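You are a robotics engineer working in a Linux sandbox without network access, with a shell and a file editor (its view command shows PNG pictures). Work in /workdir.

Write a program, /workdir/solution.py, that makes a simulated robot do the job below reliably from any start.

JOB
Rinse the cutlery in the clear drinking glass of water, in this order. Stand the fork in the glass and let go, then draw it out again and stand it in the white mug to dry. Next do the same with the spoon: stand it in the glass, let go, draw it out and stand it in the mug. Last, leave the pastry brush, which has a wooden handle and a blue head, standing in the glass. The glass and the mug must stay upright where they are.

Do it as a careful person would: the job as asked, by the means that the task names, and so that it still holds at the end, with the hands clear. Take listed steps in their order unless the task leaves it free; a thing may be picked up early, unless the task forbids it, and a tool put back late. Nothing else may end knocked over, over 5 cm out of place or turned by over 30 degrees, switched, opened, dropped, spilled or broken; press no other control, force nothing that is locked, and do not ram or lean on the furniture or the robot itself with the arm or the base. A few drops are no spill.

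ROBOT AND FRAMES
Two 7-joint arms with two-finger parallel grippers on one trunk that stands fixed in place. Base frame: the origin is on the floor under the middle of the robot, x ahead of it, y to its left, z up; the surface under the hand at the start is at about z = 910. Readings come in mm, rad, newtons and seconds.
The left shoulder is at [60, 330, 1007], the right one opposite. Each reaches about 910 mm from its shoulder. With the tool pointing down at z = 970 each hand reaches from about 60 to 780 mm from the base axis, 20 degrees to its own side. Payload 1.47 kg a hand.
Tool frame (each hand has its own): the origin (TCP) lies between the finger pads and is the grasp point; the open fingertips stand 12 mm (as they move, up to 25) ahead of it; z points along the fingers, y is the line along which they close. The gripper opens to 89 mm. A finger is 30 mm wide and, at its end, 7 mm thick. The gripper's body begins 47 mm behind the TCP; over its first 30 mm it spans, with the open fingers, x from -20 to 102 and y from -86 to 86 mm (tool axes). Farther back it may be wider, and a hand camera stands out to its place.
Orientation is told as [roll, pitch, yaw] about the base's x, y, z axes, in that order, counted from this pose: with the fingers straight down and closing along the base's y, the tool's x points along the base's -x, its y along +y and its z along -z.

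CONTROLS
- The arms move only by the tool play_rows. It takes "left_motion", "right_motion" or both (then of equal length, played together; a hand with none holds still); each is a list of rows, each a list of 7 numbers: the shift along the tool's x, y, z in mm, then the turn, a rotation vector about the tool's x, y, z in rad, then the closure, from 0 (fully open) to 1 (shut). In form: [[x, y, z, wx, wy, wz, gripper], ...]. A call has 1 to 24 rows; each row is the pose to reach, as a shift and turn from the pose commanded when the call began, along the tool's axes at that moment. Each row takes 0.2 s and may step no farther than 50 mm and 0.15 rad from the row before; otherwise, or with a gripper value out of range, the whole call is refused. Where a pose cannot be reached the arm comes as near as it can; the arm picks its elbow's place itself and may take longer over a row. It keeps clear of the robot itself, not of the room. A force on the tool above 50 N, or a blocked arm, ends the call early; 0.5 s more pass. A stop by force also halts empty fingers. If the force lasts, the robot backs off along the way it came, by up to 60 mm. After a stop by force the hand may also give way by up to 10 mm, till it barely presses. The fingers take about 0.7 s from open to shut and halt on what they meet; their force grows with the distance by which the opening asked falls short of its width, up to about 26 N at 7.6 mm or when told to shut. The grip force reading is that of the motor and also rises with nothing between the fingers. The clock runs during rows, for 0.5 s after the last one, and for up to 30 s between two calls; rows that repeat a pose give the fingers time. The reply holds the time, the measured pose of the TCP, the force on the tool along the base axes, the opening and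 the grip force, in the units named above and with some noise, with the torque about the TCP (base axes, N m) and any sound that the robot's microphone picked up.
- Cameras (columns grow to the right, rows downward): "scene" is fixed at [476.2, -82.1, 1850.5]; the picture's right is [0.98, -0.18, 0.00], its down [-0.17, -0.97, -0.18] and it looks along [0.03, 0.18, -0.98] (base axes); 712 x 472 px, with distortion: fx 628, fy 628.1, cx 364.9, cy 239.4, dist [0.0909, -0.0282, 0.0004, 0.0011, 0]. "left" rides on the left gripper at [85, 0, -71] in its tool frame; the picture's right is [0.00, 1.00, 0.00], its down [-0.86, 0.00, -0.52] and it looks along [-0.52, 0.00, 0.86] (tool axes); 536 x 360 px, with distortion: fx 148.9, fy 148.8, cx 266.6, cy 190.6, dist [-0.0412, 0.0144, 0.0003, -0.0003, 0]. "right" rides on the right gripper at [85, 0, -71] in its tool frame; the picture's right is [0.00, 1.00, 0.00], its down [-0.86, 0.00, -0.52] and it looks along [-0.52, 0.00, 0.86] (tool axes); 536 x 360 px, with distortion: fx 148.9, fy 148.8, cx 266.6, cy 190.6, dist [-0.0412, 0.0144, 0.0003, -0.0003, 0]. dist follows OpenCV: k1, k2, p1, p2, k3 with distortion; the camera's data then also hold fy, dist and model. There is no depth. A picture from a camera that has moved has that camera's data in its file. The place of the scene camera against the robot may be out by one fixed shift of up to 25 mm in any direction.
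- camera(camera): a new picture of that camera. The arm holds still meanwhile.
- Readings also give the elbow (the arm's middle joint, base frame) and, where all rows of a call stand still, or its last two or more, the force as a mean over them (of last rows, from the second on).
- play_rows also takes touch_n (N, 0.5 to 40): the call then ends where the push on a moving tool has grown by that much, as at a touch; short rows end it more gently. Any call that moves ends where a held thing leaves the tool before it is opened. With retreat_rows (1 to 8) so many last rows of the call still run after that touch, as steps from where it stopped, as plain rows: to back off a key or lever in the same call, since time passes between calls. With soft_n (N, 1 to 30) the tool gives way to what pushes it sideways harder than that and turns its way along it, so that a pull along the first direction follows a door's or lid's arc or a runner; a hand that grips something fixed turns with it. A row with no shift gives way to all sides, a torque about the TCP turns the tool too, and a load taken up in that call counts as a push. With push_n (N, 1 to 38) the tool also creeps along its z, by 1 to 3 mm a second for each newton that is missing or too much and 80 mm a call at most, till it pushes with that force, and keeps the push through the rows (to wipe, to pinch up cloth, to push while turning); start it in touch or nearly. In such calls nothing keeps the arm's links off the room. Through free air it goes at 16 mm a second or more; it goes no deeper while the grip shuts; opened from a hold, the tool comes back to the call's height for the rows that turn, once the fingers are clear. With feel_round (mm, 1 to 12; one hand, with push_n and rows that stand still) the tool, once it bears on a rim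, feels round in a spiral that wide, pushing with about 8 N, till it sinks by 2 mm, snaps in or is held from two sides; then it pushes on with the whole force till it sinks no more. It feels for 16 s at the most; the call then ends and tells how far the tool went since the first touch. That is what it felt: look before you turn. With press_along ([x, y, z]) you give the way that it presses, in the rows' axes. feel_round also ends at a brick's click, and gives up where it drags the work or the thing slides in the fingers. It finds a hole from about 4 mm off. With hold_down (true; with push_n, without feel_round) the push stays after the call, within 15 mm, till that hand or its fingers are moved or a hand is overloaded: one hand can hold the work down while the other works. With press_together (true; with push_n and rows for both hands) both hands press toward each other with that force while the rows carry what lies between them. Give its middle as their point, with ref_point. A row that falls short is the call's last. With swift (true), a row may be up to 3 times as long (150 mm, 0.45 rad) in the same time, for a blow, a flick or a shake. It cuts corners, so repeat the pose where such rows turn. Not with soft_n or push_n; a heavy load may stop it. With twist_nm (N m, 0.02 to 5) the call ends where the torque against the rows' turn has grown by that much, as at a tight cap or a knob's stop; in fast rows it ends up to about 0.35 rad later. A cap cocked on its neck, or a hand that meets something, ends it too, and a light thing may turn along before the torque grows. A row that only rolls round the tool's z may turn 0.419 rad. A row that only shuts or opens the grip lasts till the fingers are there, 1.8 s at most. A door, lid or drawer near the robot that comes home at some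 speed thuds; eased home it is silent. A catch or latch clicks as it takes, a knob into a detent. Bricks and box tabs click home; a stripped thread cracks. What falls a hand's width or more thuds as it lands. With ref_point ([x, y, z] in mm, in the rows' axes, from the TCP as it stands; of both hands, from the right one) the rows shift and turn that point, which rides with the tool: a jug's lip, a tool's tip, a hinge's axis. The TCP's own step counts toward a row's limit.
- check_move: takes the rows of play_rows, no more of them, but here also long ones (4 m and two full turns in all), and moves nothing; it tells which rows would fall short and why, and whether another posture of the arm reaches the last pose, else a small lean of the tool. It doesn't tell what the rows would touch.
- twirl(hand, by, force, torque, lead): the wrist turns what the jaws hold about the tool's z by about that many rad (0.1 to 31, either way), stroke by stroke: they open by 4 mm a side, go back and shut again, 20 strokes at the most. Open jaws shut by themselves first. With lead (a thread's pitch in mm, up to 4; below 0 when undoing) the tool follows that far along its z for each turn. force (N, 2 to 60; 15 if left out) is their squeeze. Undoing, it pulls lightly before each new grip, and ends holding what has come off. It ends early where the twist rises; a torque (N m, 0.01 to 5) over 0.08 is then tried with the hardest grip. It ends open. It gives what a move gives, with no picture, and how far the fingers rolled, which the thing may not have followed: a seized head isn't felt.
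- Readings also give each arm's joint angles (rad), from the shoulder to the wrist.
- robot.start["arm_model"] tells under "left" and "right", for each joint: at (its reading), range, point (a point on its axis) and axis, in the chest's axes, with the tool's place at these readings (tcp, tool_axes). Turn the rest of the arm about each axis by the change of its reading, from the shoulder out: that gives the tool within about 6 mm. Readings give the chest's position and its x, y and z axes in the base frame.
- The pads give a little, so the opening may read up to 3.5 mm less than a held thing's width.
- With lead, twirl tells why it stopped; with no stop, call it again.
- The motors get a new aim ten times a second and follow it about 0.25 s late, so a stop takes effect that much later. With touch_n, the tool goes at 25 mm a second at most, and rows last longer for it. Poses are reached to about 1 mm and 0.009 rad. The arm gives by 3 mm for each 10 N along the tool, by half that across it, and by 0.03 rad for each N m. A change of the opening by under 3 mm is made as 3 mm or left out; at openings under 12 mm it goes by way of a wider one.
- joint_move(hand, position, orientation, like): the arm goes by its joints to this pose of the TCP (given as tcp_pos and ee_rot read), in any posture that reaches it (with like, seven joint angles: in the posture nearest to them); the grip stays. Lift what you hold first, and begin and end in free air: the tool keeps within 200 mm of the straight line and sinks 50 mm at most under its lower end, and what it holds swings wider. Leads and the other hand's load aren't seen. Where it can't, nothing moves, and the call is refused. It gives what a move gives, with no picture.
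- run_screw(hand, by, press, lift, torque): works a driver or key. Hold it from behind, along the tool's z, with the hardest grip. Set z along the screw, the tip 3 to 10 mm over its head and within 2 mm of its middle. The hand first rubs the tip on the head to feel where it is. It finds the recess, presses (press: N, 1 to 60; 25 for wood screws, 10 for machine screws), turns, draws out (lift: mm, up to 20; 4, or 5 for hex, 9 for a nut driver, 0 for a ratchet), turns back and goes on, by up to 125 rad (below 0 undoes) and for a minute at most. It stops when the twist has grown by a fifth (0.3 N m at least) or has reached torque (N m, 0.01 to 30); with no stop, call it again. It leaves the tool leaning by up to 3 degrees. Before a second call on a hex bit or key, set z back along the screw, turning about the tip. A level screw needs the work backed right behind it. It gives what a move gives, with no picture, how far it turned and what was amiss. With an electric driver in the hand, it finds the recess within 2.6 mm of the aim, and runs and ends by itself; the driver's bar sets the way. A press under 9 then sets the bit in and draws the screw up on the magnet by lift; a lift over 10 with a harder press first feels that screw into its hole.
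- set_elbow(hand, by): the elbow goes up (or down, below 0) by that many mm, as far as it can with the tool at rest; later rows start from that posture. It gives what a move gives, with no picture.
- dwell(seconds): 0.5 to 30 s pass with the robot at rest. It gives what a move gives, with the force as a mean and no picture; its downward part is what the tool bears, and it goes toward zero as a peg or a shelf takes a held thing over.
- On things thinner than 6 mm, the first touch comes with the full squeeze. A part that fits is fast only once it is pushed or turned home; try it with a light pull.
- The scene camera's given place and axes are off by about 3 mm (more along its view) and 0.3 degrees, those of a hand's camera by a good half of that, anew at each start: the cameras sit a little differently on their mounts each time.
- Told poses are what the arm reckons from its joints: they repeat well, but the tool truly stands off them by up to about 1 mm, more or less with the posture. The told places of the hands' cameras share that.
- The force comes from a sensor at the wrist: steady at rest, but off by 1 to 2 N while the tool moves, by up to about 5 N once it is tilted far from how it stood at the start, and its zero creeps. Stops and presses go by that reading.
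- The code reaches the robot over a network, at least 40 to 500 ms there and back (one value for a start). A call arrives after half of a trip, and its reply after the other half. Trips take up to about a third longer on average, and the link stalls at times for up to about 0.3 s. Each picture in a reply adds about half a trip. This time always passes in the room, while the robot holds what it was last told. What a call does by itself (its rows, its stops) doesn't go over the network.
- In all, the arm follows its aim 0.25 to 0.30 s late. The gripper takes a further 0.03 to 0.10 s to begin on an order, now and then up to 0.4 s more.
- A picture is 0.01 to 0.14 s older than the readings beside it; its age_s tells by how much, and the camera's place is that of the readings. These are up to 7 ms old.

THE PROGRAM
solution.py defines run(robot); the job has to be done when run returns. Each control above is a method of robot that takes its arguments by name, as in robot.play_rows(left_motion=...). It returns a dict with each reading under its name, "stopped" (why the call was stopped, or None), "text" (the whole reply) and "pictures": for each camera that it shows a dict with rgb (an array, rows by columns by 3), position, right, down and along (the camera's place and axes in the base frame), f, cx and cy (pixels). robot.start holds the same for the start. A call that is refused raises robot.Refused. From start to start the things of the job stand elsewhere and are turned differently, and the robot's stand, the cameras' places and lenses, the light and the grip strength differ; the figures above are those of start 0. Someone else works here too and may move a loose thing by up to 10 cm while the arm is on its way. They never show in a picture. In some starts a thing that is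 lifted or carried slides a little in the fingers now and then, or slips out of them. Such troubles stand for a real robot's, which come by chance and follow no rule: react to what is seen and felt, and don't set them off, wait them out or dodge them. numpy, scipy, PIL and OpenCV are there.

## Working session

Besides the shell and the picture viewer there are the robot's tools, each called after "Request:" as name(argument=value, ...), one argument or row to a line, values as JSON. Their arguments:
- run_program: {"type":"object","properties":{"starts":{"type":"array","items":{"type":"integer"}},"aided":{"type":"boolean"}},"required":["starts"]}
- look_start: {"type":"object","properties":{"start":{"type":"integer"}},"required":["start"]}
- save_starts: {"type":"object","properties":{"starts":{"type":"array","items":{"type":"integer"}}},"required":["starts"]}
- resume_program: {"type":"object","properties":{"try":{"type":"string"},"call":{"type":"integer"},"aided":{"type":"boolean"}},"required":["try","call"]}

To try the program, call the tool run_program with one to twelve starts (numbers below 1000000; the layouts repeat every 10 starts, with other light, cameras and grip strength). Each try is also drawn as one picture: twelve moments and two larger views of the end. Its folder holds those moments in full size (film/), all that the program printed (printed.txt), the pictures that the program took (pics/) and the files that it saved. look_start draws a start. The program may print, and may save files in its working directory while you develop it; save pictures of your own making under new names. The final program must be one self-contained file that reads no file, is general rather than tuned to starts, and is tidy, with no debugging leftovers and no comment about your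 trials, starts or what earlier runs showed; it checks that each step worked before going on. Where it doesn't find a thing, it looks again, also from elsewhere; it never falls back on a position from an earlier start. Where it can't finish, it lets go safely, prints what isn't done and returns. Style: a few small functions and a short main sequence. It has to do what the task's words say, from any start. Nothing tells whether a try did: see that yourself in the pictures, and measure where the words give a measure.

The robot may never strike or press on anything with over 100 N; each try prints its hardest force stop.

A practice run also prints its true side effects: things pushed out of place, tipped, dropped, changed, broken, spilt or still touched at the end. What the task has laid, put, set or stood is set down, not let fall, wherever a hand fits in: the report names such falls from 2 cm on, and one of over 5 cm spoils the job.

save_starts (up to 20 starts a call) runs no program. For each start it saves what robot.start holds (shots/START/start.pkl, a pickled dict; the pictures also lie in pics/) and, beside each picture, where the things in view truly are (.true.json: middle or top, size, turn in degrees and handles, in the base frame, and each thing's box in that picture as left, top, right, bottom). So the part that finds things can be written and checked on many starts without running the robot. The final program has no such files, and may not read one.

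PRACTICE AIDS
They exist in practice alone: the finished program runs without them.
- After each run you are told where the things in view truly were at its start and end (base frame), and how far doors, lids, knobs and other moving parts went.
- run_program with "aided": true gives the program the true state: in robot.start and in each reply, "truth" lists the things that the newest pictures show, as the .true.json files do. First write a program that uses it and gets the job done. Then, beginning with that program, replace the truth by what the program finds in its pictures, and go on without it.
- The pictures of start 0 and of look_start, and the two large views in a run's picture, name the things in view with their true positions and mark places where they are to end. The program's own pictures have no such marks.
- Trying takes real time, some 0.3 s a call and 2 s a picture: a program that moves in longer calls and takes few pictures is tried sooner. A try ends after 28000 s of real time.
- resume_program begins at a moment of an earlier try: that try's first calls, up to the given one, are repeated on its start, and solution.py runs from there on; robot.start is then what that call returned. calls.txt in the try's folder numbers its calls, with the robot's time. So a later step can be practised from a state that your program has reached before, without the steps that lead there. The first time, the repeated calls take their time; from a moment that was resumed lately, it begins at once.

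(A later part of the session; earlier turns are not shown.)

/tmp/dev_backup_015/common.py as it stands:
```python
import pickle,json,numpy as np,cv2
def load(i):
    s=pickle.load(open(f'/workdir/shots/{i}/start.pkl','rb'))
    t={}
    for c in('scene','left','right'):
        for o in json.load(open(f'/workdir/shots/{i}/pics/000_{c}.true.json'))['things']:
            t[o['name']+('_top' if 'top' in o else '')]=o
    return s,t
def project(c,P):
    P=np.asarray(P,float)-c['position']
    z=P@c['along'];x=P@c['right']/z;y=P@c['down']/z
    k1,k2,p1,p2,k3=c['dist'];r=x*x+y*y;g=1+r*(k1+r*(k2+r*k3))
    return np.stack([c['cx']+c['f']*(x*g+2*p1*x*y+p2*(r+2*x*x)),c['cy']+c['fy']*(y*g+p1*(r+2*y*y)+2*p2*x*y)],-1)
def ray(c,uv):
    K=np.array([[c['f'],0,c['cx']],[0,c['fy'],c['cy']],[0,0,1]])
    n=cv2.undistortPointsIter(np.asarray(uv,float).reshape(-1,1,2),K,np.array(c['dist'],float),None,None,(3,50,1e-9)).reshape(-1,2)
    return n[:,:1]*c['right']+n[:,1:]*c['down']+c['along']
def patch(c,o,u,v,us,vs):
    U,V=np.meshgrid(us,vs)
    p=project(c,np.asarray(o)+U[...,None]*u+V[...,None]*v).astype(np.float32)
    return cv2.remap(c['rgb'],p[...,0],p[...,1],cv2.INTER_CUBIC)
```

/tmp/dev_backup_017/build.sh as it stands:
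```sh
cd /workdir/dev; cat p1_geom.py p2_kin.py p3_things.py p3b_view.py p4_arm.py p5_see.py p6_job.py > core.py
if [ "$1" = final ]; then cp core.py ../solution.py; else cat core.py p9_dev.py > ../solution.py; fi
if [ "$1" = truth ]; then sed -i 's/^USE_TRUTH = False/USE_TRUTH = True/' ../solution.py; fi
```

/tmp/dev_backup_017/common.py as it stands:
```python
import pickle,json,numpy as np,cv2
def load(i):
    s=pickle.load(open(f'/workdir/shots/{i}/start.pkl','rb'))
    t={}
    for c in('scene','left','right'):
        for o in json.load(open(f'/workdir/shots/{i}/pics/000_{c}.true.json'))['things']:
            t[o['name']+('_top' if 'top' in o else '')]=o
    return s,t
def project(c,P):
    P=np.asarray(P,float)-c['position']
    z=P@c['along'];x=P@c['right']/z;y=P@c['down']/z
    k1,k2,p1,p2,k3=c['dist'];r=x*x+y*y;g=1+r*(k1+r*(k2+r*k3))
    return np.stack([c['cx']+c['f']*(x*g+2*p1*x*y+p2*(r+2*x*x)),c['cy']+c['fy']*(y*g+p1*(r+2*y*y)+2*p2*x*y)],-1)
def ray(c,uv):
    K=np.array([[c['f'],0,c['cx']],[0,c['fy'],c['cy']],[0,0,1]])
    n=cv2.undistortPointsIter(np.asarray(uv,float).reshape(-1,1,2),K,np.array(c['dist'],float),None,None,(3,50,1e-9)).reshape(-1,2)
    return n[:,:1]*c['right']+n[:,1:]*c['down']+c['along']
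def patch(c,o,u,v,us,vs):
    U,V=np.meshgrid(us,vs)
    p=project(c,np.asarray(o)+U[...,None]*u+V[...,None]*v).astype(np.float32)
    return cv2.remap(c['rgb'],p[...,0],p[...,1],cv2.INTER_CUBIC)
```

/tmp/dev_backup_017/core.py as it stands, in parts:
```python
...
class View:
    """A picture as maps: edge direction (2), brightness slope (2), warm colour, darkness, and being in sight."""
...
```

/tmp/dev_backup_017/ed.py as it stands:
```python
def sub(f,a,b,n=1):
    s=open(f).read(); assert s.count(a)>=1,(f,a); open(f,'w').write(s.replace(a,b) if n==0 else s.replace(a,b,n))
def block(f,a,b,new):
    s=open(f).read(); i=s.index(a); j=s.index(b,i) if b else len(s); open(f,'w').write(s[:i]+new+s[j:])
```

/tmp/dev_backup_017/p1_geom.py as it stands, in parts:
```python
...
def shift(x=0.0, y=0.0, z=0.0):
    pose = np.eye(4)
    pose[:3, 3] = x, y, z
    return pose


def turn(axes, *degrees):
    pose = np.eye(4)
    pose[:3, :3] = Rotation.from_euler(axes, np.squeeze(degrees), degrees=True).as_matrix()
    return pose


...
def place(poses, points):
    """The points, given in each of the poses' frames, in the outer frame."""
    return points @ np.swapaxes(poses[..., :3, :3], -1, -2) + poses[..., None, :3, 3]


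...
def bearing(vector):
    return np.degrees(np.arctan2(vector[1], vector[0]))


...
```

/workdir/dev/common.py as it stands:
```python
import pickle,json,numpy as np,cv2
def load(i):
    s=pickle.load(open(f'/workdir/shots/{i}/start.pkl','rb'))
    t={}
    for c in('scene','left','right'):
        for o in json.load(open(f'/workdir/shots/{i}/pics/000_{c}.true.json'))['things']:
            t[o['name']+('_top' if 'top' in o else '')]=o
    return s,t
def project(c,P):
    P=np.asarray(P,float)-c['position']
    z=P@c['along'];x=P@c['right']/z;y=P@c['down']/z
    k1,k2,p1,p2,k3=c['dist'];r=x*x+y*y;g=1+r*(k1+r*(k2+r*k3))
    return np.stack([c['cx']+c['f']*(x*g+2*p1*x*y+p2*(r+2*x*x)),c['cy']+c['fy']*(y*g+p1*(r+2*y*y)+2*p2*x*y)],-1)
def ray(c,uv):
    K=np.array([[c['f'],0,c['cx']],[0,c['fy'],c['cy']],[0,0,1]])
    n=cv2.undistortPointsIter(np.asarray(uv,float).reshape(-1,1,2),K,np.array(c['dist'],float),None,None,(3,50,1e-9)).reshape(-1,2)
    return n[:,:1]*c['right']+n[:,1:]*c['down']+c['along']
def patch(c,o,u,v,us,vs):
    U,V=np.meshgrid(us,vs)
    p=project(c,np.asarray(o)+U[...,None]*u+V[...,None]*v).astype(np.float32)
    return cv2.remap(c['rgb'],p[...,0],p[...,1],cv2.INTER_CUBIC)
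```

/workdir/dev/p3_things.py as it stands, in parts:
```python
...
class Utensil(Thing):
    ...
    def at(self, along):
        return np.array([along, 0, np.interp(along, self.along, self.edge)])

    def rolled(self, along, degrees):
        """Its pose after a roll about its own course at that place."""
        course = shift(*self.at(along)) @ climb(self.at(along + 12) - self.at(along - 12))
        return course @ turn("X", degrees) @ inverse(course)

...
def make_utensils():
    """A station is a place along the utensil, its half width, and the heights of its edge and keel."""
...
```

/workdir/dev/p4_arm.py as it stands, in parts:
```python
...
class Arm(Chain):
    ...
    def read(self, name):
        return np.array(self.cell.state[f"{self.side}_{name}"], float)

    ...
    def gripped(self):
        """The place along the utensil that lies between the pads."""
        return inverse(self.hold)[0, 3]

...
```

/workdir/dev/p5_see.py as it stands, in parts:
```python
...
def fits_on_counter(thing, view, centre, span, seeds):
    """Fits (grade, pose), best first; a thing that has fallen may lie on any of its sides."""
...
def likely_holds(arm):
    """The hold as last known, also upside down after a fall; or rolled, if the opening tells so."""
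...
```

```bash
cd /workdir/dev; python3 - <<'E'
from ed import *
block('p5_see.py','def likely_holds','def see_hold','''def likely_holds(arm):
    """The hold as last known, or rolled if the opening tells so; after a fall also upside down."""
    utensil, hold = arm.load, arm.hold
    by_its_faces = arm.read("gripper_width") < 1.3 * utensil.thickness + 1.5
    rolls = (-90, 90) if by_its_faces != (abs(hold[1, 1]) < 0.7) else (0, 180) if by_its_faces else (0,)
    holds = [hold @ utensil.rolled(arm.gripped(), degrees) for degrees in rolls]
    if utensil.dropped and rolls == (0,):
        holds.append(hold @ shift(z=utensil.edge.max() + utensil.edge.min()) @ turn("X", 180))
    return holds


''')
E
sh build.sh; cat > t26.py <<'E'
from data import *
U=make_utensils(); b=U[2]
for st,ns in (('74',(43,45,46,48,49,50,54,62,98,103)),('71',(41,42,43,44)),('72',(43,44))):
    L=pickle.load(open('/workdir/runs/017_start%s/log.pkl'%st,'rb'))
    for n in ns:
        l=L[n]; v=View(l['picture'],l['arms']); t=l['truth']['pastry brush']; r=[]
        for dropped in (False,True):
            b.dropped=dropped
            g,p=fits_on_counter(b,v,t['centre'][:2],40,4)[0]
            r.append('%.2f up %.1f err %s %.0f'%(g,p[2,2],(place(p,b.at(0)[None])[0,:2]-t['centre'][:2]).round(0),bearing(p[:3,0])-t['yaw']))
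        print(st,n,l['camera'],t['tilt'],r)
E
OMP_NUM_THREADS=1 python3 t26.py
```

```text
74 43 scene 90 ['0.58 up 1.0 err [11. -0.] -2', '0.80 up 0.0 err [7. 5.] -0']
74 45 left 90 ['0.77 up 1.0 err [ 0. -6.] -5', '0.79 up 0.0 err [4. 4.] -2']
74 46 right 90 ['0.43 up 1.0 err [-1.  4.] -3', '0.87 up 0.0 err [-2.  4.] -1']
74 48 scene 90 ['0.59 up 1.0 err [9. 2.] -1', '0.80 up 0.0 err [7. 5.] -0']
74 49 left 90 ['0.69 up 1.0 err [  6. -12.] -4', '0.75 up 0.0 err [5. 1.] -1']
74 50 right 90 ['0.40 up 1.0 err [-16. -49.] -18', '0.40 up 0.0 err [-4.  7.] -0']
74 54 right 90 ['0.43 up 1.0 err [-1.  4.] -3', '0.87 up 0.0 err [-2.  4.] -1']
74 62 right 90 ['0.48 up 1.0 err [-5. -3.] -6', '0.73 up 0.0 err [-0. -0.] -1']
74 98 right 90 ['0.42 up 1.0 err [1. 1.] -3', '0.84 up 0.0 err [-4.  5.] -1']
74 103 right 90 ['0.52 up 1.0 err [ 2. -7.] -2', '0.75 up 0.0 err [-1.  0.] -1']
71 41 scene 0 ['0.86 up 1.0 err [3. 7.] -0', '0.86 up 1.0 err [3. 7.] -0']
71 42 right 0 ['0.82 up 1.0 err [-0. -1.] -1', '0.82 up 1.0 err [-0. -1.] -1']
71 43 scene 90 ['0.77 up 1.0 err [5. 4.] 1', '0.83 up 0.0 err [3. 8.] 1']
71 44 right 90 ['0.65 up 1.0 err [ 4. -5.] 3', '0.65 up 1.0 err [ 4. -5.] 3']
72 43 scene 90 ['0.65 up 1.0 err [  4. -13.] 2', '0.73 up 0.0 err [-1. -1.] 0']
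72 44 right 90 ['0.57 up 1.0 err [ 5. -3.] 2', '0.71 up 0.0 err [1. 7.] -0']
```

```bash
cd /workdir/dev; OMP_NUM_THREADS=1 python3 fake.py 0 1 2 3 4 5 6 7 8 9 2>&1 | grep -v "^    " ; for i in 0 1 2 3 4 5 6 7 8 9; do grep -A4 "^pick.*pastry" /tmp/debug$i.txt | grep "of 150" | tail -1 | cut -c1-60; done
```

```text
== start 0 calls 294 cpu 13.4 no route 0
== start 1 calls 289 cpu 14.9 no route 0
== start 2 calls 293 cpu 13.8 no route 0
== start 3 calls 307 cpu 15.2 no route 0
== start 4 calls 302 cpu 15.7 no route 0
== start 5 calls 316 cpu 18.8 no route 2
== start 6 calls 304 cpu 14.6 no route 0
== start 7 calls 320 cpu 12.6 no route 0
== start 8 calls 311 cpu 14.0 no route 0
== start 9 calls 285 cpu 12.5 no route 0
    go right 0 of 150 [ 480. -100. 1055.] q [ 0.5 -0.   0.  
    go right 31 of 150 [ 422. -142. 1055.] q [ 0.5 -0.2  0. 
    go right 0 of 150 [ 413.  -59. 1055.] q [ 0.7 -0.1  0.  
    go right 31 of 150 [ 390.  -78. 1055.] q [ 0.7 -0.2 -0. 
    go right 1 of 150 [ 365.  -63. 1055.] q [ 0.7 -0.2 -0.  
    go right 0 of 150 [ 436.    4. 1055.] q [ 0.7  0.1 -0.  
    go right 0 of 150 [ 432.  -57. 1055.] q [ 0.6 -0.1  0.  
    go right 0 of 150 [ 523.  -45. 1055.] q [ 0.6  0.2  0.  
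    go right 0 of 150 [ 518.  -99. 1055.] q [ 0.5  0.1 -0.  
    go right 0 of 150 [ 515.  -31. 1055.] q [ 0.6  0.2  0.  
```

Request:
run_program(
  starts=[74,79,80,81,82,83,84,85,86,87,88,89],
  aided=true,
)

```text
start 74: the program ran to its end; ended at 532 s after 315 calls; force stops 0; side effects: none; picture: runs/018_start74/film.png
truly, at the start (base frame, mm): fork middle [447.0, 174.0, 921.0], turned 64.0 degrees; tumbler top [683.0, 142.0, 922.0], turned -24.0 degrees; mug top [578.0, -37.0, 917.0], turned 63.0 degrees; spoon middle [300.0, 155.0, 919.0], turned 89.0 degrees; pastry brush middle [365.0, -63.0, 916.0], turned -33.0 degrees; dish cloth middle [425.0, -268.0, 914.0], its own corners [[305.0, -163.0, 916.0], [320.0, -388.0, 913.0], [546.0, -369.0, 913.0], [530.0, -155.0, 913.0]], 99% lying open; mug middle [586.0, -21.0, 957.0], turned 63.0 degrees; kettle switch middle [583.0, -254.0, 948.0], turned to 0.0 degrees (shut 0.0, open 14.0); kettle lid middle [693.0, -258.0, 1125.0], turned to -0.0 degrees (shut 0.0, open 82.0); kettle middle [678.0, -282.0, 1024.0], turned -120.0 degrees; tumbler middle [683.0, 142.0, 956.0], turned -24.0 degrees; top sink unit drawer middle [524.0, -178.0, 787.0], slid to 0.0 (shut 0.0, open 475.0)
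truly, at the end (base frame, mm): fork middle [555.0, -19.0, 1000.0], turned -22.0 degrees; mug top [578.0, -37.0, 917.0], turned 63.0 degrees; spoon middle [569.0, -11.0, 993.0], turned -80.0 degrees; pastry brush middle [656.0, 166.0, 1010.0], turned -42.0 degrees; dish cloth middle [425.0, -268.0, 914.0], its own corners [[305.0, -163.0, 916.0], [320.0, -388.0, 913.0], [546.0, -369.0, 913.0], [530.0, -155.0, 913.0]], 99% lying open; kettle switch middle [583.0, -254.0, 948.0], turned to 0.0 degrees (shut 0.0, open 14.0); kettle lid middle [693.0, -258.0, 1125.0], turned to -0.0 degrees (shut 0.0, open 82.0); kettle middle [678.0, -282.0, 1024.0], turned -120.0 degrees
truly, parts that move: kettle switch turns from 0 (shut) to 14 (open) degrees: 0 at the start, 0 to 0 on the way, 0 at the end; kettle lid turns from 0 (shut) to 82 (open) degrees: -0 at the start, -0 to -0 on the way, -0 at the end; top sink unit drawer slides from 0 (shut) to 475 (open) mm: 0 at the start, 0 to 0 on the way, 0 at the end; tap spout turns from 0 (shut) to 60 (open) degrees: 0 at the start, 0 to 0 on the way, 0 at the end; tap lever turns from 0 (shut) to 40 (open) degrees: 0 at the start, 0 to 0 on the way, 0 at the end; second sink unit drawer slides from 0 (shut) to 475 (open) mm: 0 at the start, 0 to 0 on the way, 0 at the end; right wall cupboard door turns from 0 (shut) to 108 (open) degrees: 0 at the start, 0 to 0 on the way, 0 at the end

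start 79: the program ran to its end; ended at 538 s after 355 calls; force stops 0; side effects: none; picture: runs/018_start79/film.png
truly, at the start (base frame, mm): fork middle [491.0, 150.0, 921.0], turned 98.0 degrees; tumbler top [635.0, 173.0, 922.0], turned 131.0 degrees; mug top [800.0, -76.0, 917.0], turned 89.0 degrees; spoon middle [407.0, 167.0, 919.0], turned 99.0 degrees; pastry brush middle [515.0, -31.0, 916.0], turned 147.0 degrees; dish cloth middle [475.0, -268.0, 914.0], its own corners [[355.0, -163.0, 916.0], [370.0, -388.0, 913.0], [596.0, -369.0, 913.0], [580.0, -155.0, 913.0]], 99% lying open; tumbler middle [635.0, 173.0, 956.0], turned 131.0 degrees; kettle switch middle [633.0, -254.0, 948.0], turned to 0.0 degrees (shut 0.0, open 14.0); kettle lid middle [743.0, -258.0, 1125.0], turned to -0.0 degrees (shut 0.0, open 82.0); top sink unit drawer middle [574.0, -178.0, 787.0], slid to 0.0 (shut 0.0, open 475.0); kettle middle [728.0, -282.0, 1024.0], turned -120.0 degrees
truly, at the end (base frame, mm): fork middle [868.0, -93.0, 967.0], turned -11.0 degrees; mug top [770.0, -74.0, 917.0], turned 81.0 degrees; spoon middle [763.0, -48.0, 993.0], turned -71.0 degrees; pastry brush middle [614.0, 202.0, 1011.0], turned -53.0 degrees; dish cloth middle [475.0, -268.0, 914.0], its own corners [[355.0, -163.0, 916.0], [370.0, -388.0, 913.0], [596.0, -369.0, 913.0], [580.0, -155.0, 913.0]], 99% lying open; kettle switch middle [633.0, -254.0, 948.0], turned to 0.0 degrees (shut 0.0, open 14.0); tumbler middle [636.0, 173.0, 956.0], turned 132.0 degrees; kettle lid middle [743.0, -258.0, 1125.0], turned to -0.0 degrees (shut 0.0, open 82.0)
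truly, parts that move: kettle switch turns from 0 (shut) to 14 (open) degrees: 0 at the start, 0 to 0 on the way, 0 at the end; kettle lid turns from 0 (shut) to 82 (open) degrees: -0 at the start, -0 to -0 on the way, -0 at the end; top sink unit drawer slides from 0 (shut) to 475 (open) mm: 0 at the start, 0 to 0 on the way, 0 at the end; second sink unit drawer slides from 0 (shut) to 475 (open) mm: 0 at the start, 0 to 0 on the way, 0 at the end; tap spout turns from 0 (shut) to 60 (open) degrees: 0 at the start, 0 to 0 on the way, 0 at the end; tap lever turns from 0 (shut) to 40 (open) degrees: 0 at the start, 0 to 0 on the way, 0 at the end
the right hand missed the fork
the mug is not where it was

start 80: the program ran to its end; ended at 550 s after 346 calls; force stops 0; side effects: none; picture: runs/018_start80/film.png
truly, at the start (base frame, mm): fork middle [658.0, 54.0, 921.0], turned -171.0 degrees; tumbler top [635.0, 186.0, 922.0], turned -119.0 degrees; mug top [820.0, 17.0, 917.0], turned -78.0 degrees; spoon middle [478.0, 136.0, 919.0], turned -63.0 degrees; pastry brush middle [480.0, -100.0, 916.0], turned -45.0 degrees; dish cloth middle [525.0, -318.0, 914.0], its own corners [[405.0, -213.0, 916.0], [420.0, -438.0, 913.0], [646.0, -419.0, 913.0], [630.0, -205.0, 913.0]], 99% lying open; tumbler middle [635.0, 186.0, 956.0], turned -119.0 degrees
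truly, at the end (base frame, mm): fork middle [797.0, 20.0, 999.0], turned -3.0 degrees; tumbler top [635.0, 183.0, 922.0], turned -118.0 degrees; mug top [824.0, 14.0, 917.0], turned -79.0 degrees; spoon middle [805.0, 31.0, 994.0], turned -48.0 degrees; pastry brush middle [612.0, 210.0, 1010.0], turned -50.0 degrees; dish cloth middle [525.0, -318.0, 914.0], its own corners [[405.0, -213.0, 916.0], [420.0, -438.0, 913.0], [646.0, -419.0, 913.0], [630.0, -205.0, 913.0]], 99% lying open; tumbler middle [635.0, 183.0, 956.0], turned -118.0 degrees; kettle switch middle [683.0, -304.0, 948.0], turned to 0.0 degrees (shut 0.0, open 14.0)
truly, parts that move: kettle switch turns from 0 (shut) to 14 (open) degrees: 0 at the start, 0 to 0 on the way, 0 at the end; top sink unit drawer slides from 0 (shut) to 475 (open) mm: 0 at the start, 0 to 0 on the way, 0 at the end; kettle lid turns from 0 (shut) to 82 (open) degrees: -0 at the start, -0 to -0 on the way, -0 at the end; second sink unit drawer slides from 0 (shut) to 475 (open) mm: 0 at the start, 0 to 0 on the way, 0 at the end; tap spout turns from 0 (shut) to 60 (open) degrees: 0 at the start, 0 to 0 on the way, 0 at the end; tap lever turns from 0 (shut) to 40 (open) degrees: 0 at the start, 0 to 0 on the way, 0 at the end
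the way into the mug is not clear

start 81: the program ran to its end; ended at 463 s after 308 calls; force stops 0; side effects: none; picture: runs/018_start81/film.png
truly, at the start (base frame, mm): fork middle [483.0, 56.0, 921.0], turned -94.0 degrees; tumbler top [558.0, 123.0, 922.0], turned -97.0 degrees; mug top [579.0, -134.0, 917.0], turned 18.0 degrees; spoon middle [390.0, 50.0, 919.0], turned -78.0 degrees; pastry brush middle [430.0, -150.0, 916.0], turned -45.0 degrees; tumbler middle [558.0, 123.0, 956.0], turned -97.0 degrees; mug middle [596.0, -129.0, 957.0], turned 18.0 degrees; dish cloth middle [475.0, -368.0, 914.0], its own corners [[355.0, -263.0, 916.0], [370.0, -488.0, 913.0], [596.0, -469.0, 913.0], [580.0, -255.0, 913.0]], 99% lying open; kettle switch middle [633.0, -354.0, 948.0], turned to 0.0 degrees (shut 0.0, open 14.0); kettle lid middle [743.0, -358.0, 1125.0], turned to -0.0 degrees (shut 0.0, open 82.0)
truly, at the end (base frame, mm): fork middle [555.0, -119.0, 999.0], turned -22.0 degrees; tumbler top [557.0, 122.0, 922.0], turned -98.0 degrees; mug top [578.0, -134.0, 917.0], turned 19.0 degrees; spoon middle [573.0, -113.0, 996.0], turned -79.0 degrees; pastry brush middle [538.0, 152.0, 1010.0], turned -60.0 degrees; dish cloth middle [475.0, -368.0, 914.0], its own corners [[355.0, -263.0, 916.0], [370.0, -488.0, 913.0], [596.0, -469.0, 913.0], [580.0, -255.0, 913.0]], 99% lying open; kettle switch middle [633.0, -354.0, 948.0], turned to 0.0 degrees (shut 0.0, open 14.0); tumbler middle [557.0, 122.0, 956.0], turned -98.0 degrees; mug middle [595.0, -128.0, 957.0], turned 19.0 degrees; kettle lid middle [743.0, -358.0, 1125.0], turned to -0.0 degrees (shut 0.0, open 82.0)
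truly, parts that move: kettle switch turns from 0 (shut) to 14 (open) degrees: 0 at the start, 0 to 0 on the way, 0 at the end; kettle lid turns from 0 (shut) to 82 (open) degrees: -0 at the start, -0 to -0 on the way, -0 at the end; top sink unit drawer slides from 0 (shut) to 475 (open) mm: 0 at the start, 0 to 0 on the way, 0 at the end; tap spout turns from 0 (shut) to 60 (open) degrees: 0 at the start, 0 to 0 on the way, 0 at the end; tap lever turns from 0 (shut) to 40 (open) degrees: 0 at the start, 0 to 0 on the way, 0 at the end; second sink unit drawer slides from 0 (shut) to 475 (open) mm: 0 at the start, 0 to 0 on the way, 0 at the end

start 82: the program ran to its end; ended at 507 s after 329 calls; force stops 0; side effects: none; picture: runs/018_start82/film.png
truly, at the start (base frame, mm): fork middle [514.0, 184.0, 921.0], turned 55.0 degrees; tumbler top [672.0, 132.0, 922.0], turned -114.0 degrees; mug top [619.0, -39.0, 917.0], turned 116.0 degrees; spoon middle [400.0, 140.0, 919.0], turned -90.0 degrees; pastry brush middle [413.0, -59.0, 916.0], turned 11.0 degrees; dish cloth middle [475.0, -268.0, 914.0], its own corners [[355.0, -163.0, 916.0], [370.0, -388.0, 913.0], [596.0, -369.0, 913.0], [580.0, -155.0, 913.0]], 99% lying open; mug middle [611.0, -23.0, 957.0], turned 116.0 degrees; kettle switch middle [633.0, -254.0, 948.0], turned to 0.0 degrees (shut 0.0, open 14.0); kettle lid middle [743.0, -258.0, 1125.0], turned to -0.0 degrees (shut 0.0, open 82.0); tumbler middle [672.0, 132.0, 956.0], turned -114.0 degrees; kettle middle [728.0, -282.0, 1024.0], turned -120.0 degrees
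truly, at the end (base frame, mm): fork middle [593.0, -28.0, 1000.0], turned -9.0 degrees; tumbler top [672.0, 133.0, 922.0], turned -113.0 degrees; mug top [619.0, -39.0, 917.0], turned 116.0 degrees; spoon middle [616.0, -12.0, 993.0], turned -79.0 degrees; pastry brush middle [645.0, 157.0, 1010.0], turned -42.0 degrees; dish cloth middle [475.0, -268.0, 914.0], its own corners [[355.0, -163.0, 916.0], [370.0, -388.0, 913.0], [596.0, -369.0, 913.0], [580.0, -155.0, 913.0]], 99% lying open; kettle switch middle [633.0, -254.0, 948.0], turned to 0.0 degrees (shut 0.0, open 14.0); kettle lid middle [743.0, -258.0, 1125.0], turned to -0.0 degrees (shut 0.0, open 82.0)
truly, parts that move: kettle switch turns from 0 (shut) to 14 (open) degrees: 0 at the start, 0 to 0 on the way, 0 at the end; kettle lid turns from 0 (shut) to 82 (open) degrees: -0 at the start, -0 to -0 on the way, -0 at the end; top sink unit drawer slides from 0 (shut) to 475 (open) mm: 0 at the start, 0 to 0 on the way, 0 at the end; tap spout turns from 0 (shut) to 60 (open) degrees: 0 at the start, 0 to 0 on the way, 0 at the end; tap lever turns from 0 (shut) to 40 (open) degrees: 0 at the start, 0 to 0 on the way, 0 at the end
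the right hand missed the spoon

start 83: the program ran to its end; ended at 666 s after 461 calls; force stops 0; side effects: none; picture: runs/018_start83/film.png
truly, at the start (base frame, mm): fork middle [527.0, 226.0, 922.0], turned -140.0 degrees; tumbler top [862.0, 98.0, 922.0], turned 116.0 degrees; mug top [590.0, -24.0, 917.0], turned -55.0 degrees; spoon middle [390.0, 245.0, 919.0], turned -78.0 degrees; pastry brush middle [400.0, -72.0, 916.0], turned 30.0 degrees; dish cloth middle [475.0, -268.0, 914.0], its own corners [[355.0, -163.0, 916.0], [370.0, -388.0, 913.0], [596.0, -369.0, 913.0], [580.0, -155.0, 913.0]], 99% lying open; mug middle [600.0, -39.0, 957.0], turned -55.0 degrees; kettle switch middle [633.0, -254.0, 948.0], turned to 0.0 degrees (shut 0.0, open 14.0); kettle lid middle [743.0, -258.0, 1125.0], turned to -0.0 degrees (shut 0.0, open 82.0); top sink unit drawer middle [574.0, -178.0, 787.0], slid to 0.0 (shut 0.0, open 475.0); kettle middle [728.0, -282.0, 1024.0], turned -120.0 degrees
truly, at the end (base frame, mm): fork middle [566.0, -12.0, 1000.0], turned -18.0 degrees; mug top [590.0, -26.0, 917.0], turned -55.0 degrees; spoon middle [586.0, 0.0, 993.0], turned -79.0 degrees; pastry brush middle [833.0, 116.0, 1010.0], turned -30.0 degrees; dish cloth middle [475.0, -268.0, 914.0], its own corners [[355.0, -163.0, 916.0], [370.0, -388.0, 913.0], [596.0, -369.0, 913.0], [580.0, -155.0, 913.0]], 99% lying open; kettle switch middle [633.0, -254.0, 948.0], turned to 0.0 degrees (shut 0.0, open 14.0); kettle lid middle [743.0, -258.0, 1125.0], turned to -0.0 degrees (shut 0.0, open 82.0)
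truly, parts that move: kettle switch turns from 0 (shut) to 14 (open) degrees: 0 at the start, 0 to 0 on the way, 0 at the end; kettle lid turns from 0 (shut) to 82 (open) degrees: -0 at the start, -0 to -0 on the way, -0 at the end; top sink unit drawer slides from 0 (shut) to 475 (open) mm: 0 at the start, 0 to 0 on the way, 0 at the end; tap spout turns from 0 (shut) to 60 (open) degrees: 0 at the start, 0 to 0 on the way, 0 at the end; tap lever turns from 0 (shut) to 40 (open) degrees: 0 at the start, 0 to 0 on the way, 0 at the end; second sink unit drawer slides from 0 (shut) to 475 (open) mm: 0 at the start, 0 to 0 on the way, 0 at the end; wall cupboard light button slides from 0 (shut) to 2 (open) mm: -0 at the start, -0 to -0 on the way, -0 at the end
the spoon has slid in the right hand
the left hand missed the spoon
the left arm has no clear way
the spoon slipped out

start 84: the program ran to its end; ended at 509 s after 320 calls; force stops 0; side effects: none; picture: runs/018_start84/film.png
truly, at the start (base frame, mm): fork middle [447.0, 174.0, 921.0], turned 64.0 degrees; tumbler top [683.0, 142.0, 922.0], turned -24.0 degrees; mug top [578.0, -37.0, 917.0], turned 63.0 degrees; spoon middle [300.0, 155.0, 919.0], turned 89.0 degrees; pastry brush middle [365.0, -63.0, 916.0], turned -33.0 degrees; mug middle [586.0, -21.0, 957.0], turned 63.0 degrees; dish cloth middle [425.0, -268.0, 914.0], its own corners [[305.0, -163.0, 916.0], [320.0, -388.0, 913.0], [546.0, -369.0, 913.0], [530.0, -154.0, 913.0]], 99% lying open; kettle switch middle [583.0, -254.0, 948.0], turned to 0.0 degrees (shut 0.0, open 14.0); kettle lid middle [693.0, -258.0, 1125.0], turned to -0.0 degrees (shut 0.0, open 82.0)
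truly, at the end (base frame, mm): fork middle [553.0, -25.0, 1000.0], turned -13.0 degrees; tumbler top [683.0, 142.0, 922.0], turned -24.0 degrees; mug top [578.0, -37.0, 917.0], turned 63.0 degrees; spoon middle [578.0, -10.0, 993.0], turned -81.0 degrees; pastry brush middle [655.0, 165.0, 1011.0], turned -40.0 degrees; dish cloth middle [425.0, -268.0, 914.0], its own corners [[305.0, -163.0, 916.0], [320.0, -388.0, 913.0], [546.0, -369.0, 913.0], [530.0, -154.0, 913.0]], 99% lying open; kettle switch middle [583.0, -254.0, 948.0], turned to 0.0 degrees (shut 0.0, open 14.0); kettle lid middle [693.0, -258.0, 1125.0], turned to -0.0 degrees (shut 0.0, open 82.0); kettle middle [678.0, -282.0, 1024.0], turned -120.0 degrees
truly, parts that move: kettle switch turns from 0 (shut) to 14 (open) degrees: 0 at the start, 0 to 0 on the way, 0 at the end; kettle lid turns from 0 (shut) to 82 (open) degrees: -0 at the start, -0 to -0 on the way, -0 at the end; top sink unit drawer slides from 0 (shut) to 475 (open) mm: 0 at the start, 0 to 0 on the way, 0 at the end; tap spout turns from 0 (shut) to 60 (open) degrees: 0 at the start, 0 to 0 on the way, 0 at the end; tap lever turns from 0 (shut) to 40 (open) degrees: 0 at the start, 0 to 0 on the way, 0 at the end; second sink unit drawer slides from 0 (shut) to 475 (open) mm: 0 at the start, 0 to 0 on the way, 0 at the end

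start 85: the program ran to its end; ended at 310 s after 169 calls; force stops 0; side effects: spoon is still touched; picture: runs/018_start85/film.png
truly, at the start (base frame, mm): fork middle [611.0, 218.0, 921.0], turned 26.0 degrees; tumbler top [759.0, -8.0, 922.0], turned 146.0 degrees; mug top [627.0, 40.0, 917.0], turned 92.0 degrees; spoon middle [413.0, 216.0, 920.0], turned -133.0 degrees; pastry brush middle [436.0, 4.0, 916.0], turned -1.0 degrees; mug middle [626.0, 58.0, 957.0], turned 92.0 degrees; dish cloth middle [475.0, -268.0, 914.0], its own corners [[355.0, -163.0, 916.0], [370.0, -388.0, 913.0], [596.0, -369.0, 913.0], [580.0, -155.0, 913.0]], 99% lying open
truly, at the end (base frame, mm): fork middle [601.0, 39.0, 998.0], turned 0.0 degrees; tumbler top [759.0, -8.0, 922.0], turned 146.0 degrees; mug top [627.0, 40.0, 917.0], turned 92.0 degrees; spoon middle [487.0, 29.0, 1033.0], turned -104.0 degrees; pastry brush middle [436.0, 4.0, 916.0], turned -1.0 degrees; mug middle [626.0, 58.0, 957.0], turned 92.0 degrees; tumbler middle [759.0, -8.0, 956.0], turned 146.0 degrees; dish cloth middle [475.0, -268.0, 914.0], its own corners [[355.0, -163.0, 916.0], [370.0, -388.0, 913.0], [596.0, -369.0, 913.0], [580.0, -155.0, 913.0]], 99% lying open; kettle switch middle [633.0, -254.0, 948.0], turned to 0.0 degrees (shut 0.0, open 14.0); kettle lid middle [743.0, -258.0, 1125.0], turned to -0.0 degrees (shut 0.0, open 82.0); kettle middle [728.0, -282.0, 1024.0], turned -120.0 degrees; kettle base middle [744.0, -255.0, 921.0], turned -120.0 degrees
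truly, parts that move: kettle switch turns from 0 (shut) to 14 (open) degrees: 0 at the start, 0 to 0 on the way, 0 at the end; top sink unit drawer slides from 0 (shut) to 475 (open) mm: 0 at the start, 0 to 0 on the way, 0 at the end; kettle lid turns from 0 (shut) to 82 (open) degrees: -0 at the start, -0 to -0 on the way, -0 at the end; tap spout turns from 0 (shut) to 60 (open) degrees: 0 at the start, 0 to 0 on the way, 0 at the end; tap lever turns from 0 (shut) to 40 (open) degrees: 0 at the start, 0 to 0 on the way, 0 at the end
the spoon has slid in the right hand
Traceback (most recent call last):
  File "solution.py", line 1311, in run
    try: _run(Counting(robot))
         ~~~~^^^^^^^^^^^^^^^^^
  File "solution.py", line 1189, in run
    while steps and bring(cell, *steps[0]):
                    ~~~~~^^^^^^^^^^^^^^^^^
  File "solution.py", line 1167, in bring
    if not attempt(cell, next_step, cell, utensil, vessel):
           ~~~~~~~^^^^^^^^^^^^^^^^^^^^^^^^^^^^^^^^^^^^^^^^
  File "solution.py", line 1154, in attempt
    step(*arguments)
    ~~~~^^^^^^^^^^^^
  File "solution.py", line 1144, in next_step
    hand_over(right, left)
    ~~~~~~~~~^^^^^^^^^^^^^
  File "solution.py", line 1265, in g
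    try: return f(*a)
                ~^^^^
  File "solution.py", line 1007, in hand_over
    planned = offer(giver, taker)
  File "solution.py", line 997, in offer
    dislike += taker.rate(np.array(taking), hand_balls(45), cell.loose_balls())[0]
               ~~~~~~~~~~^^^^^^^^^^^^^^^^^^^^^^^^^^^^^^^^^^^^^^^^^^^^^^^^^^^^^^
  File "solution.py", line 1272, in rate
    r = _rate(s, *a); CTX['cost'] = r[0].copy(); return r
  File "solution.py", line 538, in rate
    costs, chosen = np.full(len(ways), np.inf), np.zeros((len(ways), 3 * ways.shape[1] - 2, 7))
                                                                         ~~~~~~~~~~^^^
IndexError: tuple index out of range

start 86: the program ran to its end; ended at 651 s after 373 calls; force stops 0; side effects: none; picture: runs/018_start86/film.png
truly, at the start (base frame, mm): fork middle [500.0, 111.0, 921.0], turned -68.0 degrees; tumbler top [818.0, 139.0, 922.0], turned 16.0 degrees; mug top [713.0, -82.0, 917.0], turned -104.0 degrees; spoon middle [360.0, 169.0, 919.0], turned 81.0 degrees; pastry brush middle [432.0, -57.0, 916.0], turned 175.0 degrees; dish cloth middle [475.0, -318.0, 914.0], its own corners [[355.0, -213.0, 916.0], [370.0, -438.0, 913.0], [596.0, -419.0, 913.0], [580.0, -204.0, 913.0]], 99% lying open; kettle switch middle [633.0, -304.0, 948.0], turned to 0.0 degrees (shut 0.0, open 14.0); mug middle [709.0, -99.0, 957.0], turned -104.0 degrees; kettle lid middle [743.0, -308.0, 1125.0], turned to -0.0 degrees (shut 0.0, open 82.0); top sink unit drawer middle [575.0, -228.0, 787.0], slid to 0.0 (shut 0.0, open 475.0)
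truly, at the end (base frame, mm): fork middle [688.0, -69.0, 999.0], turned -14.0 degrees; mug top [713.0, -82.0, 917.0], turned -105.0 degrees; spoon middle [710.0, -56.0, 993.0], turned -81.0 degrees; pastry brush middle [787.0, 156.0, 1010.0], turned -29.0 degrees; dish cloth middle [475.0, -318.0, 914.0], its own corners [[355.0, -213.0, 916.0], [370.0, -438.0, 913.0], [596.0, -419.0, 913.0], [580.0, -204.0, 913.0]], 99% lying open; kettle switch middle [633.0, -304.0, 948.0], turned to 0.0 degrees (shut 0.0, open 14.0); kettle lid middle [743.0, -308.0, 1125.0], turned to -0.0 degrees (shut 0.0, open 82.0)
truly, parts that move: kettle switch turns from 0 (shut) to 14 (open) degrees: 0 at the start, 0 to 0 on the way, 0 at the end; kettle lid turns from 0 (shut) to 82 (open) degrees: -0 at the start, -0 to -0 on the way, -0 at the end; top sink unit drawer slides from 0 (shut) to 475 (open) mm: 0 at the start, 0 to 0 on the way, 0 at the end; tap spout turns from 0 (shut) to 60 (open) degrees: 0 at the start, 0 to 0 on the way, 0 at the end; tap lever turns from 0 (shut) to 40 (open) degrees: 0 at the start, 0 to 0 on the way, 0 at the end
the right hand missed the fork
the fork is not where it was
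the spoon slipped out

start 87: the program ran to its end; ended at 528 s after 345 calls; force stops 0; side effects: none; picture: runs/018_start87/film.png
truly, at the start (base frame, mm): fork middle [489.0, 170.0, 921.0], turned -91.0 degrees; tumbler top [809.0, 189.0, 922.0], turned 136.0 degrees; mug top [771.0, -18.0, 917.0], turned 65.0 degrees; spoon middle [365.0, 106.0, 919.0], turned 74.0 degrees; pastry brush middle [523.0, -45.0, 916.0], turned 169.0 degrees; dish cloth middle [475.0, -268.0, 914.0], its own corners [[355.0, -163.0, 916.0], [370.0, -388.0, 913.0], [596.0, -369.0, 913.0], [580.0, -155.0, 913.0]], 99% lying open; kettle switch middle [633.0, -254.0, 948.0], turned to 0.0 degrees (shut 0.0, open 14.0); kettle lid middle [743.0, -258.0, 1125.0], turned to -0.0 degrees (shut 0.0, open 82.0); top sink unit drawer middle [574.0, -178.0, 787.0], slid to 0.0 (shut 0.0, open 475.0); kettle middle [728.0, -282.0, 1024.0], turned -120.0 degrees
truly, at the end (base frame, mm): fork middle [747.0, -4.0, 999.0], turned -18.0 degrees; mug top [771.0, -18.0, 917.0], turned 65.0 degrees; spoon middle [756.0, 4.0, 993.0], turned -60.0 degrees; pastry brush middle [775.0, 206.0, 1010.0], turned -27.0 degrees; dish cloth middle [475.0, -268.0, 914.0], its own corners [[355.0, -163.0, 916.0], [370.0, -388.0, 913.0], [596.0, -369.0, 913.0], [580.0, -155.0, 913.0]], 99% lying open; kettle switch middle [633.0, -254.0, 948.0], turned to 0.0 degrees (shut 0.0, open 14.0)
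truly, parts that move: kettle switch turns from 0 (shut) to 14 (open) degrees: 0 at the start, 0 to 0 on the way, 0 at the end; kettle lid turns from 0 (shut) to 82 (open) degrees: -0 at the start, -0 to -0 on the way, -0 at the end; top sink unit drawer slides from 0 (shut) to 475 (open) mm: 0 at the start, 0 to 0 on the way, 0 at the end; tap spout turns from 0 (shut) to 60 (open) degrees: 0 at the start, 0 to 0 on the way, 0 at the end; tap lever turns from 0 (shut) to 40 (open) degrees: 0 at the start, 0 to 0 on the way, 0 at the end; second sink unit drawer slides from 0 (shut) to 475 (open) mm: 0 at the start, 0 to 0 on the way, 0 at the end

start 88: the program ran to its end; ended at 589 s after 338 calls; force stops 0; side effects: none; picture: runs/018_start88/film.png
truly, at the start (base frame, mm): fork middle [629.0, 144.0, 921.0], turned -177.0 degrees; tumbler top [821.0, 144.0, 922.0], turned 133.0 degrees; mug top [755.0, -57.0, 917.0], turned 174.0 degrees; spoon middle [467.0, 23.0, 919.0], turned -160.0 degrees; pastry brush middle [518.0, -99.0, 916.0], turned -157.0 degrees; dish cloth middle [525.0, -318.0, 914.0], its own corners [[405.0, -213.0, 916.0], [420.0, -438.0, 913.0], [646.0, -419.0, 913.0], [630.0, -204.0, 913.0]], 99% lying open
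truly, at the end (base frame, mm): fork middle [728.0, -52.0, 1000.0], turned -8.0 degrees; tumbler top [826.0, 140.0, 922.0], turned 134.0 degrees; mug top [755.0, -57.0, 917.0], turned 174.0 degrees; spoon middle [748.0, -33.0, 995.0], turned -69.0 degrees; pastry brush middle [795.0, 157.0, 1010.0], turned -30.0 degrees; dish cloth middle [525.0, -318.0, 914.0], its own corners [[405.0, -213.0, 916.0], [420.0, -438.0, 913.0], [646.0, -419.0, 913.0], [630.0, -204.0, 913.0]], 99% lying open; kettle switch middle [683.0, -304.0, 948.0], turned to 0.0 degrees (shut 0.0, open 14.0)
truly, parts that move: kettle switch turns from 0 (shut) to 14 (open) degrees: 0 at the start, 0 to 0 on the way, 0 at the end; top sink unit drawer slides from 0 (shut) to 475 (open) mm: 0 at the start, 0 to 0 on the way, 0 at the end; tap lever turns from 0 (shut) to 40 (open) degrees: 0 at the start, 0 to 0 on the way, 0 at the end; tap spout turns from 0 (shut) to 60 (open) degrees: 0 at the start, 0 to 0 on the way, 0 at the end; kettle lid turns from 0 (shut) to 82 (open) degrees: -0 at the start, -0 to -0 on the way, -0 at the end
the spoon has slid in the left hand

start 89: the program ran to its end; ended at 504 s after 335 calls; force stops 0; side effects: none; picture: runs/018_start89/film.png
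truly, at the start (base frame, mm): fork middle [491.0, 150.0, 921.0], turned 98.0 degrees; tumbler top [635.0, 173.0, 922.0], turned 131.0 degrees; mug top [800.0, -76.0, 917.0], turned 89.0 degrees; spoon middle [407.0, 167.0, 919.0], turned 99.0 degrees; pastry brush middle [515.0, -31.0, 916.0], turned 147.0 degrees; dish cloth middle [475.0, -268.0, 914.0], its own corners [[355.0, -163.0, 916.0], [370.0, -388.0, 913.0], [596.0, -369.0, 913.0], [580.0, -154.0, 913.0]], 99% lying open; kettle switch middle [633.0, -254.0, 948.0], turned to 0.0 degrees (shut 0.0, open 14.0); kettle lid middle [743.0, -258.0, 1125.0], turned to -0.0 degrees (shut 0.0, open 82.0); top sink unit drawer middle [575.0, -178.0, 787.0], slid to 0.0 (shut 0.0, open 475.0); tumbler middle [635.0, 173.0, 956.0], turned 131.0 degrees; kettle middle [728.0, -282.0, 1024.0], turned -120.0 degrees
truly, at the end (base frame, mm): fork middle [776.0, -70.0, 1000.0], turned -11.0 degrees; tumbler top [635.0, 173.0, 922.0], turned 131.0 degrees; mug top [802.0, -80.0, 917.0], turned 91.0 degrees; spoon middle [792.0, -55.0, 993.0], turned -71.0 degrees; pastry brush middle [612.0, 200.0, 1010.0], turned -50.0 degrees; dish cloth middle [475.0, -268.0, 914.0], its own corners [[355.0, -163.0, 916.0], [370.0, -388.0, 913.0], [596.0, -369.0, 913.0], [580.0, -154.0, 913.0]], 99% lying open; kettle switch middle [633.0, -254.0, 948.0], turned to 0.0 degrees (shut 0.0, open 14.0); tumbler middle [635.0, 173.0, 956.0], turned 131.0 degrees; kettle lid middle [743.0, -258.0, 1125.0], turned to -0.0 degrees (shut 0.0, open 82.0)
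truly, parts that move: kettle switch turns from 0 (shut) to 14 (open) degrees: 0 at the start, 0 to 0 on the way, 0 at the end; kettle lid turns from 0 (shut) to 82 (open) degrees: -0 at the start, -0 to -0 on the way, -0 at the end; top sink unit drawer slides from 0 (shut) to 475 (open) mm: 0 at the start, 0 to 0 on the way, 0 at the end; tap spout turns from 0 (shut) to 60 (open) degrees: 0 at the start, 0 to 0 on the way, 0 at the end; tap lever turns from 0 (shut) to 40 (open) degrees: 0 at the start, 0 to 0 on the way, 0 at the end
the spoon has slid in the right hand
```

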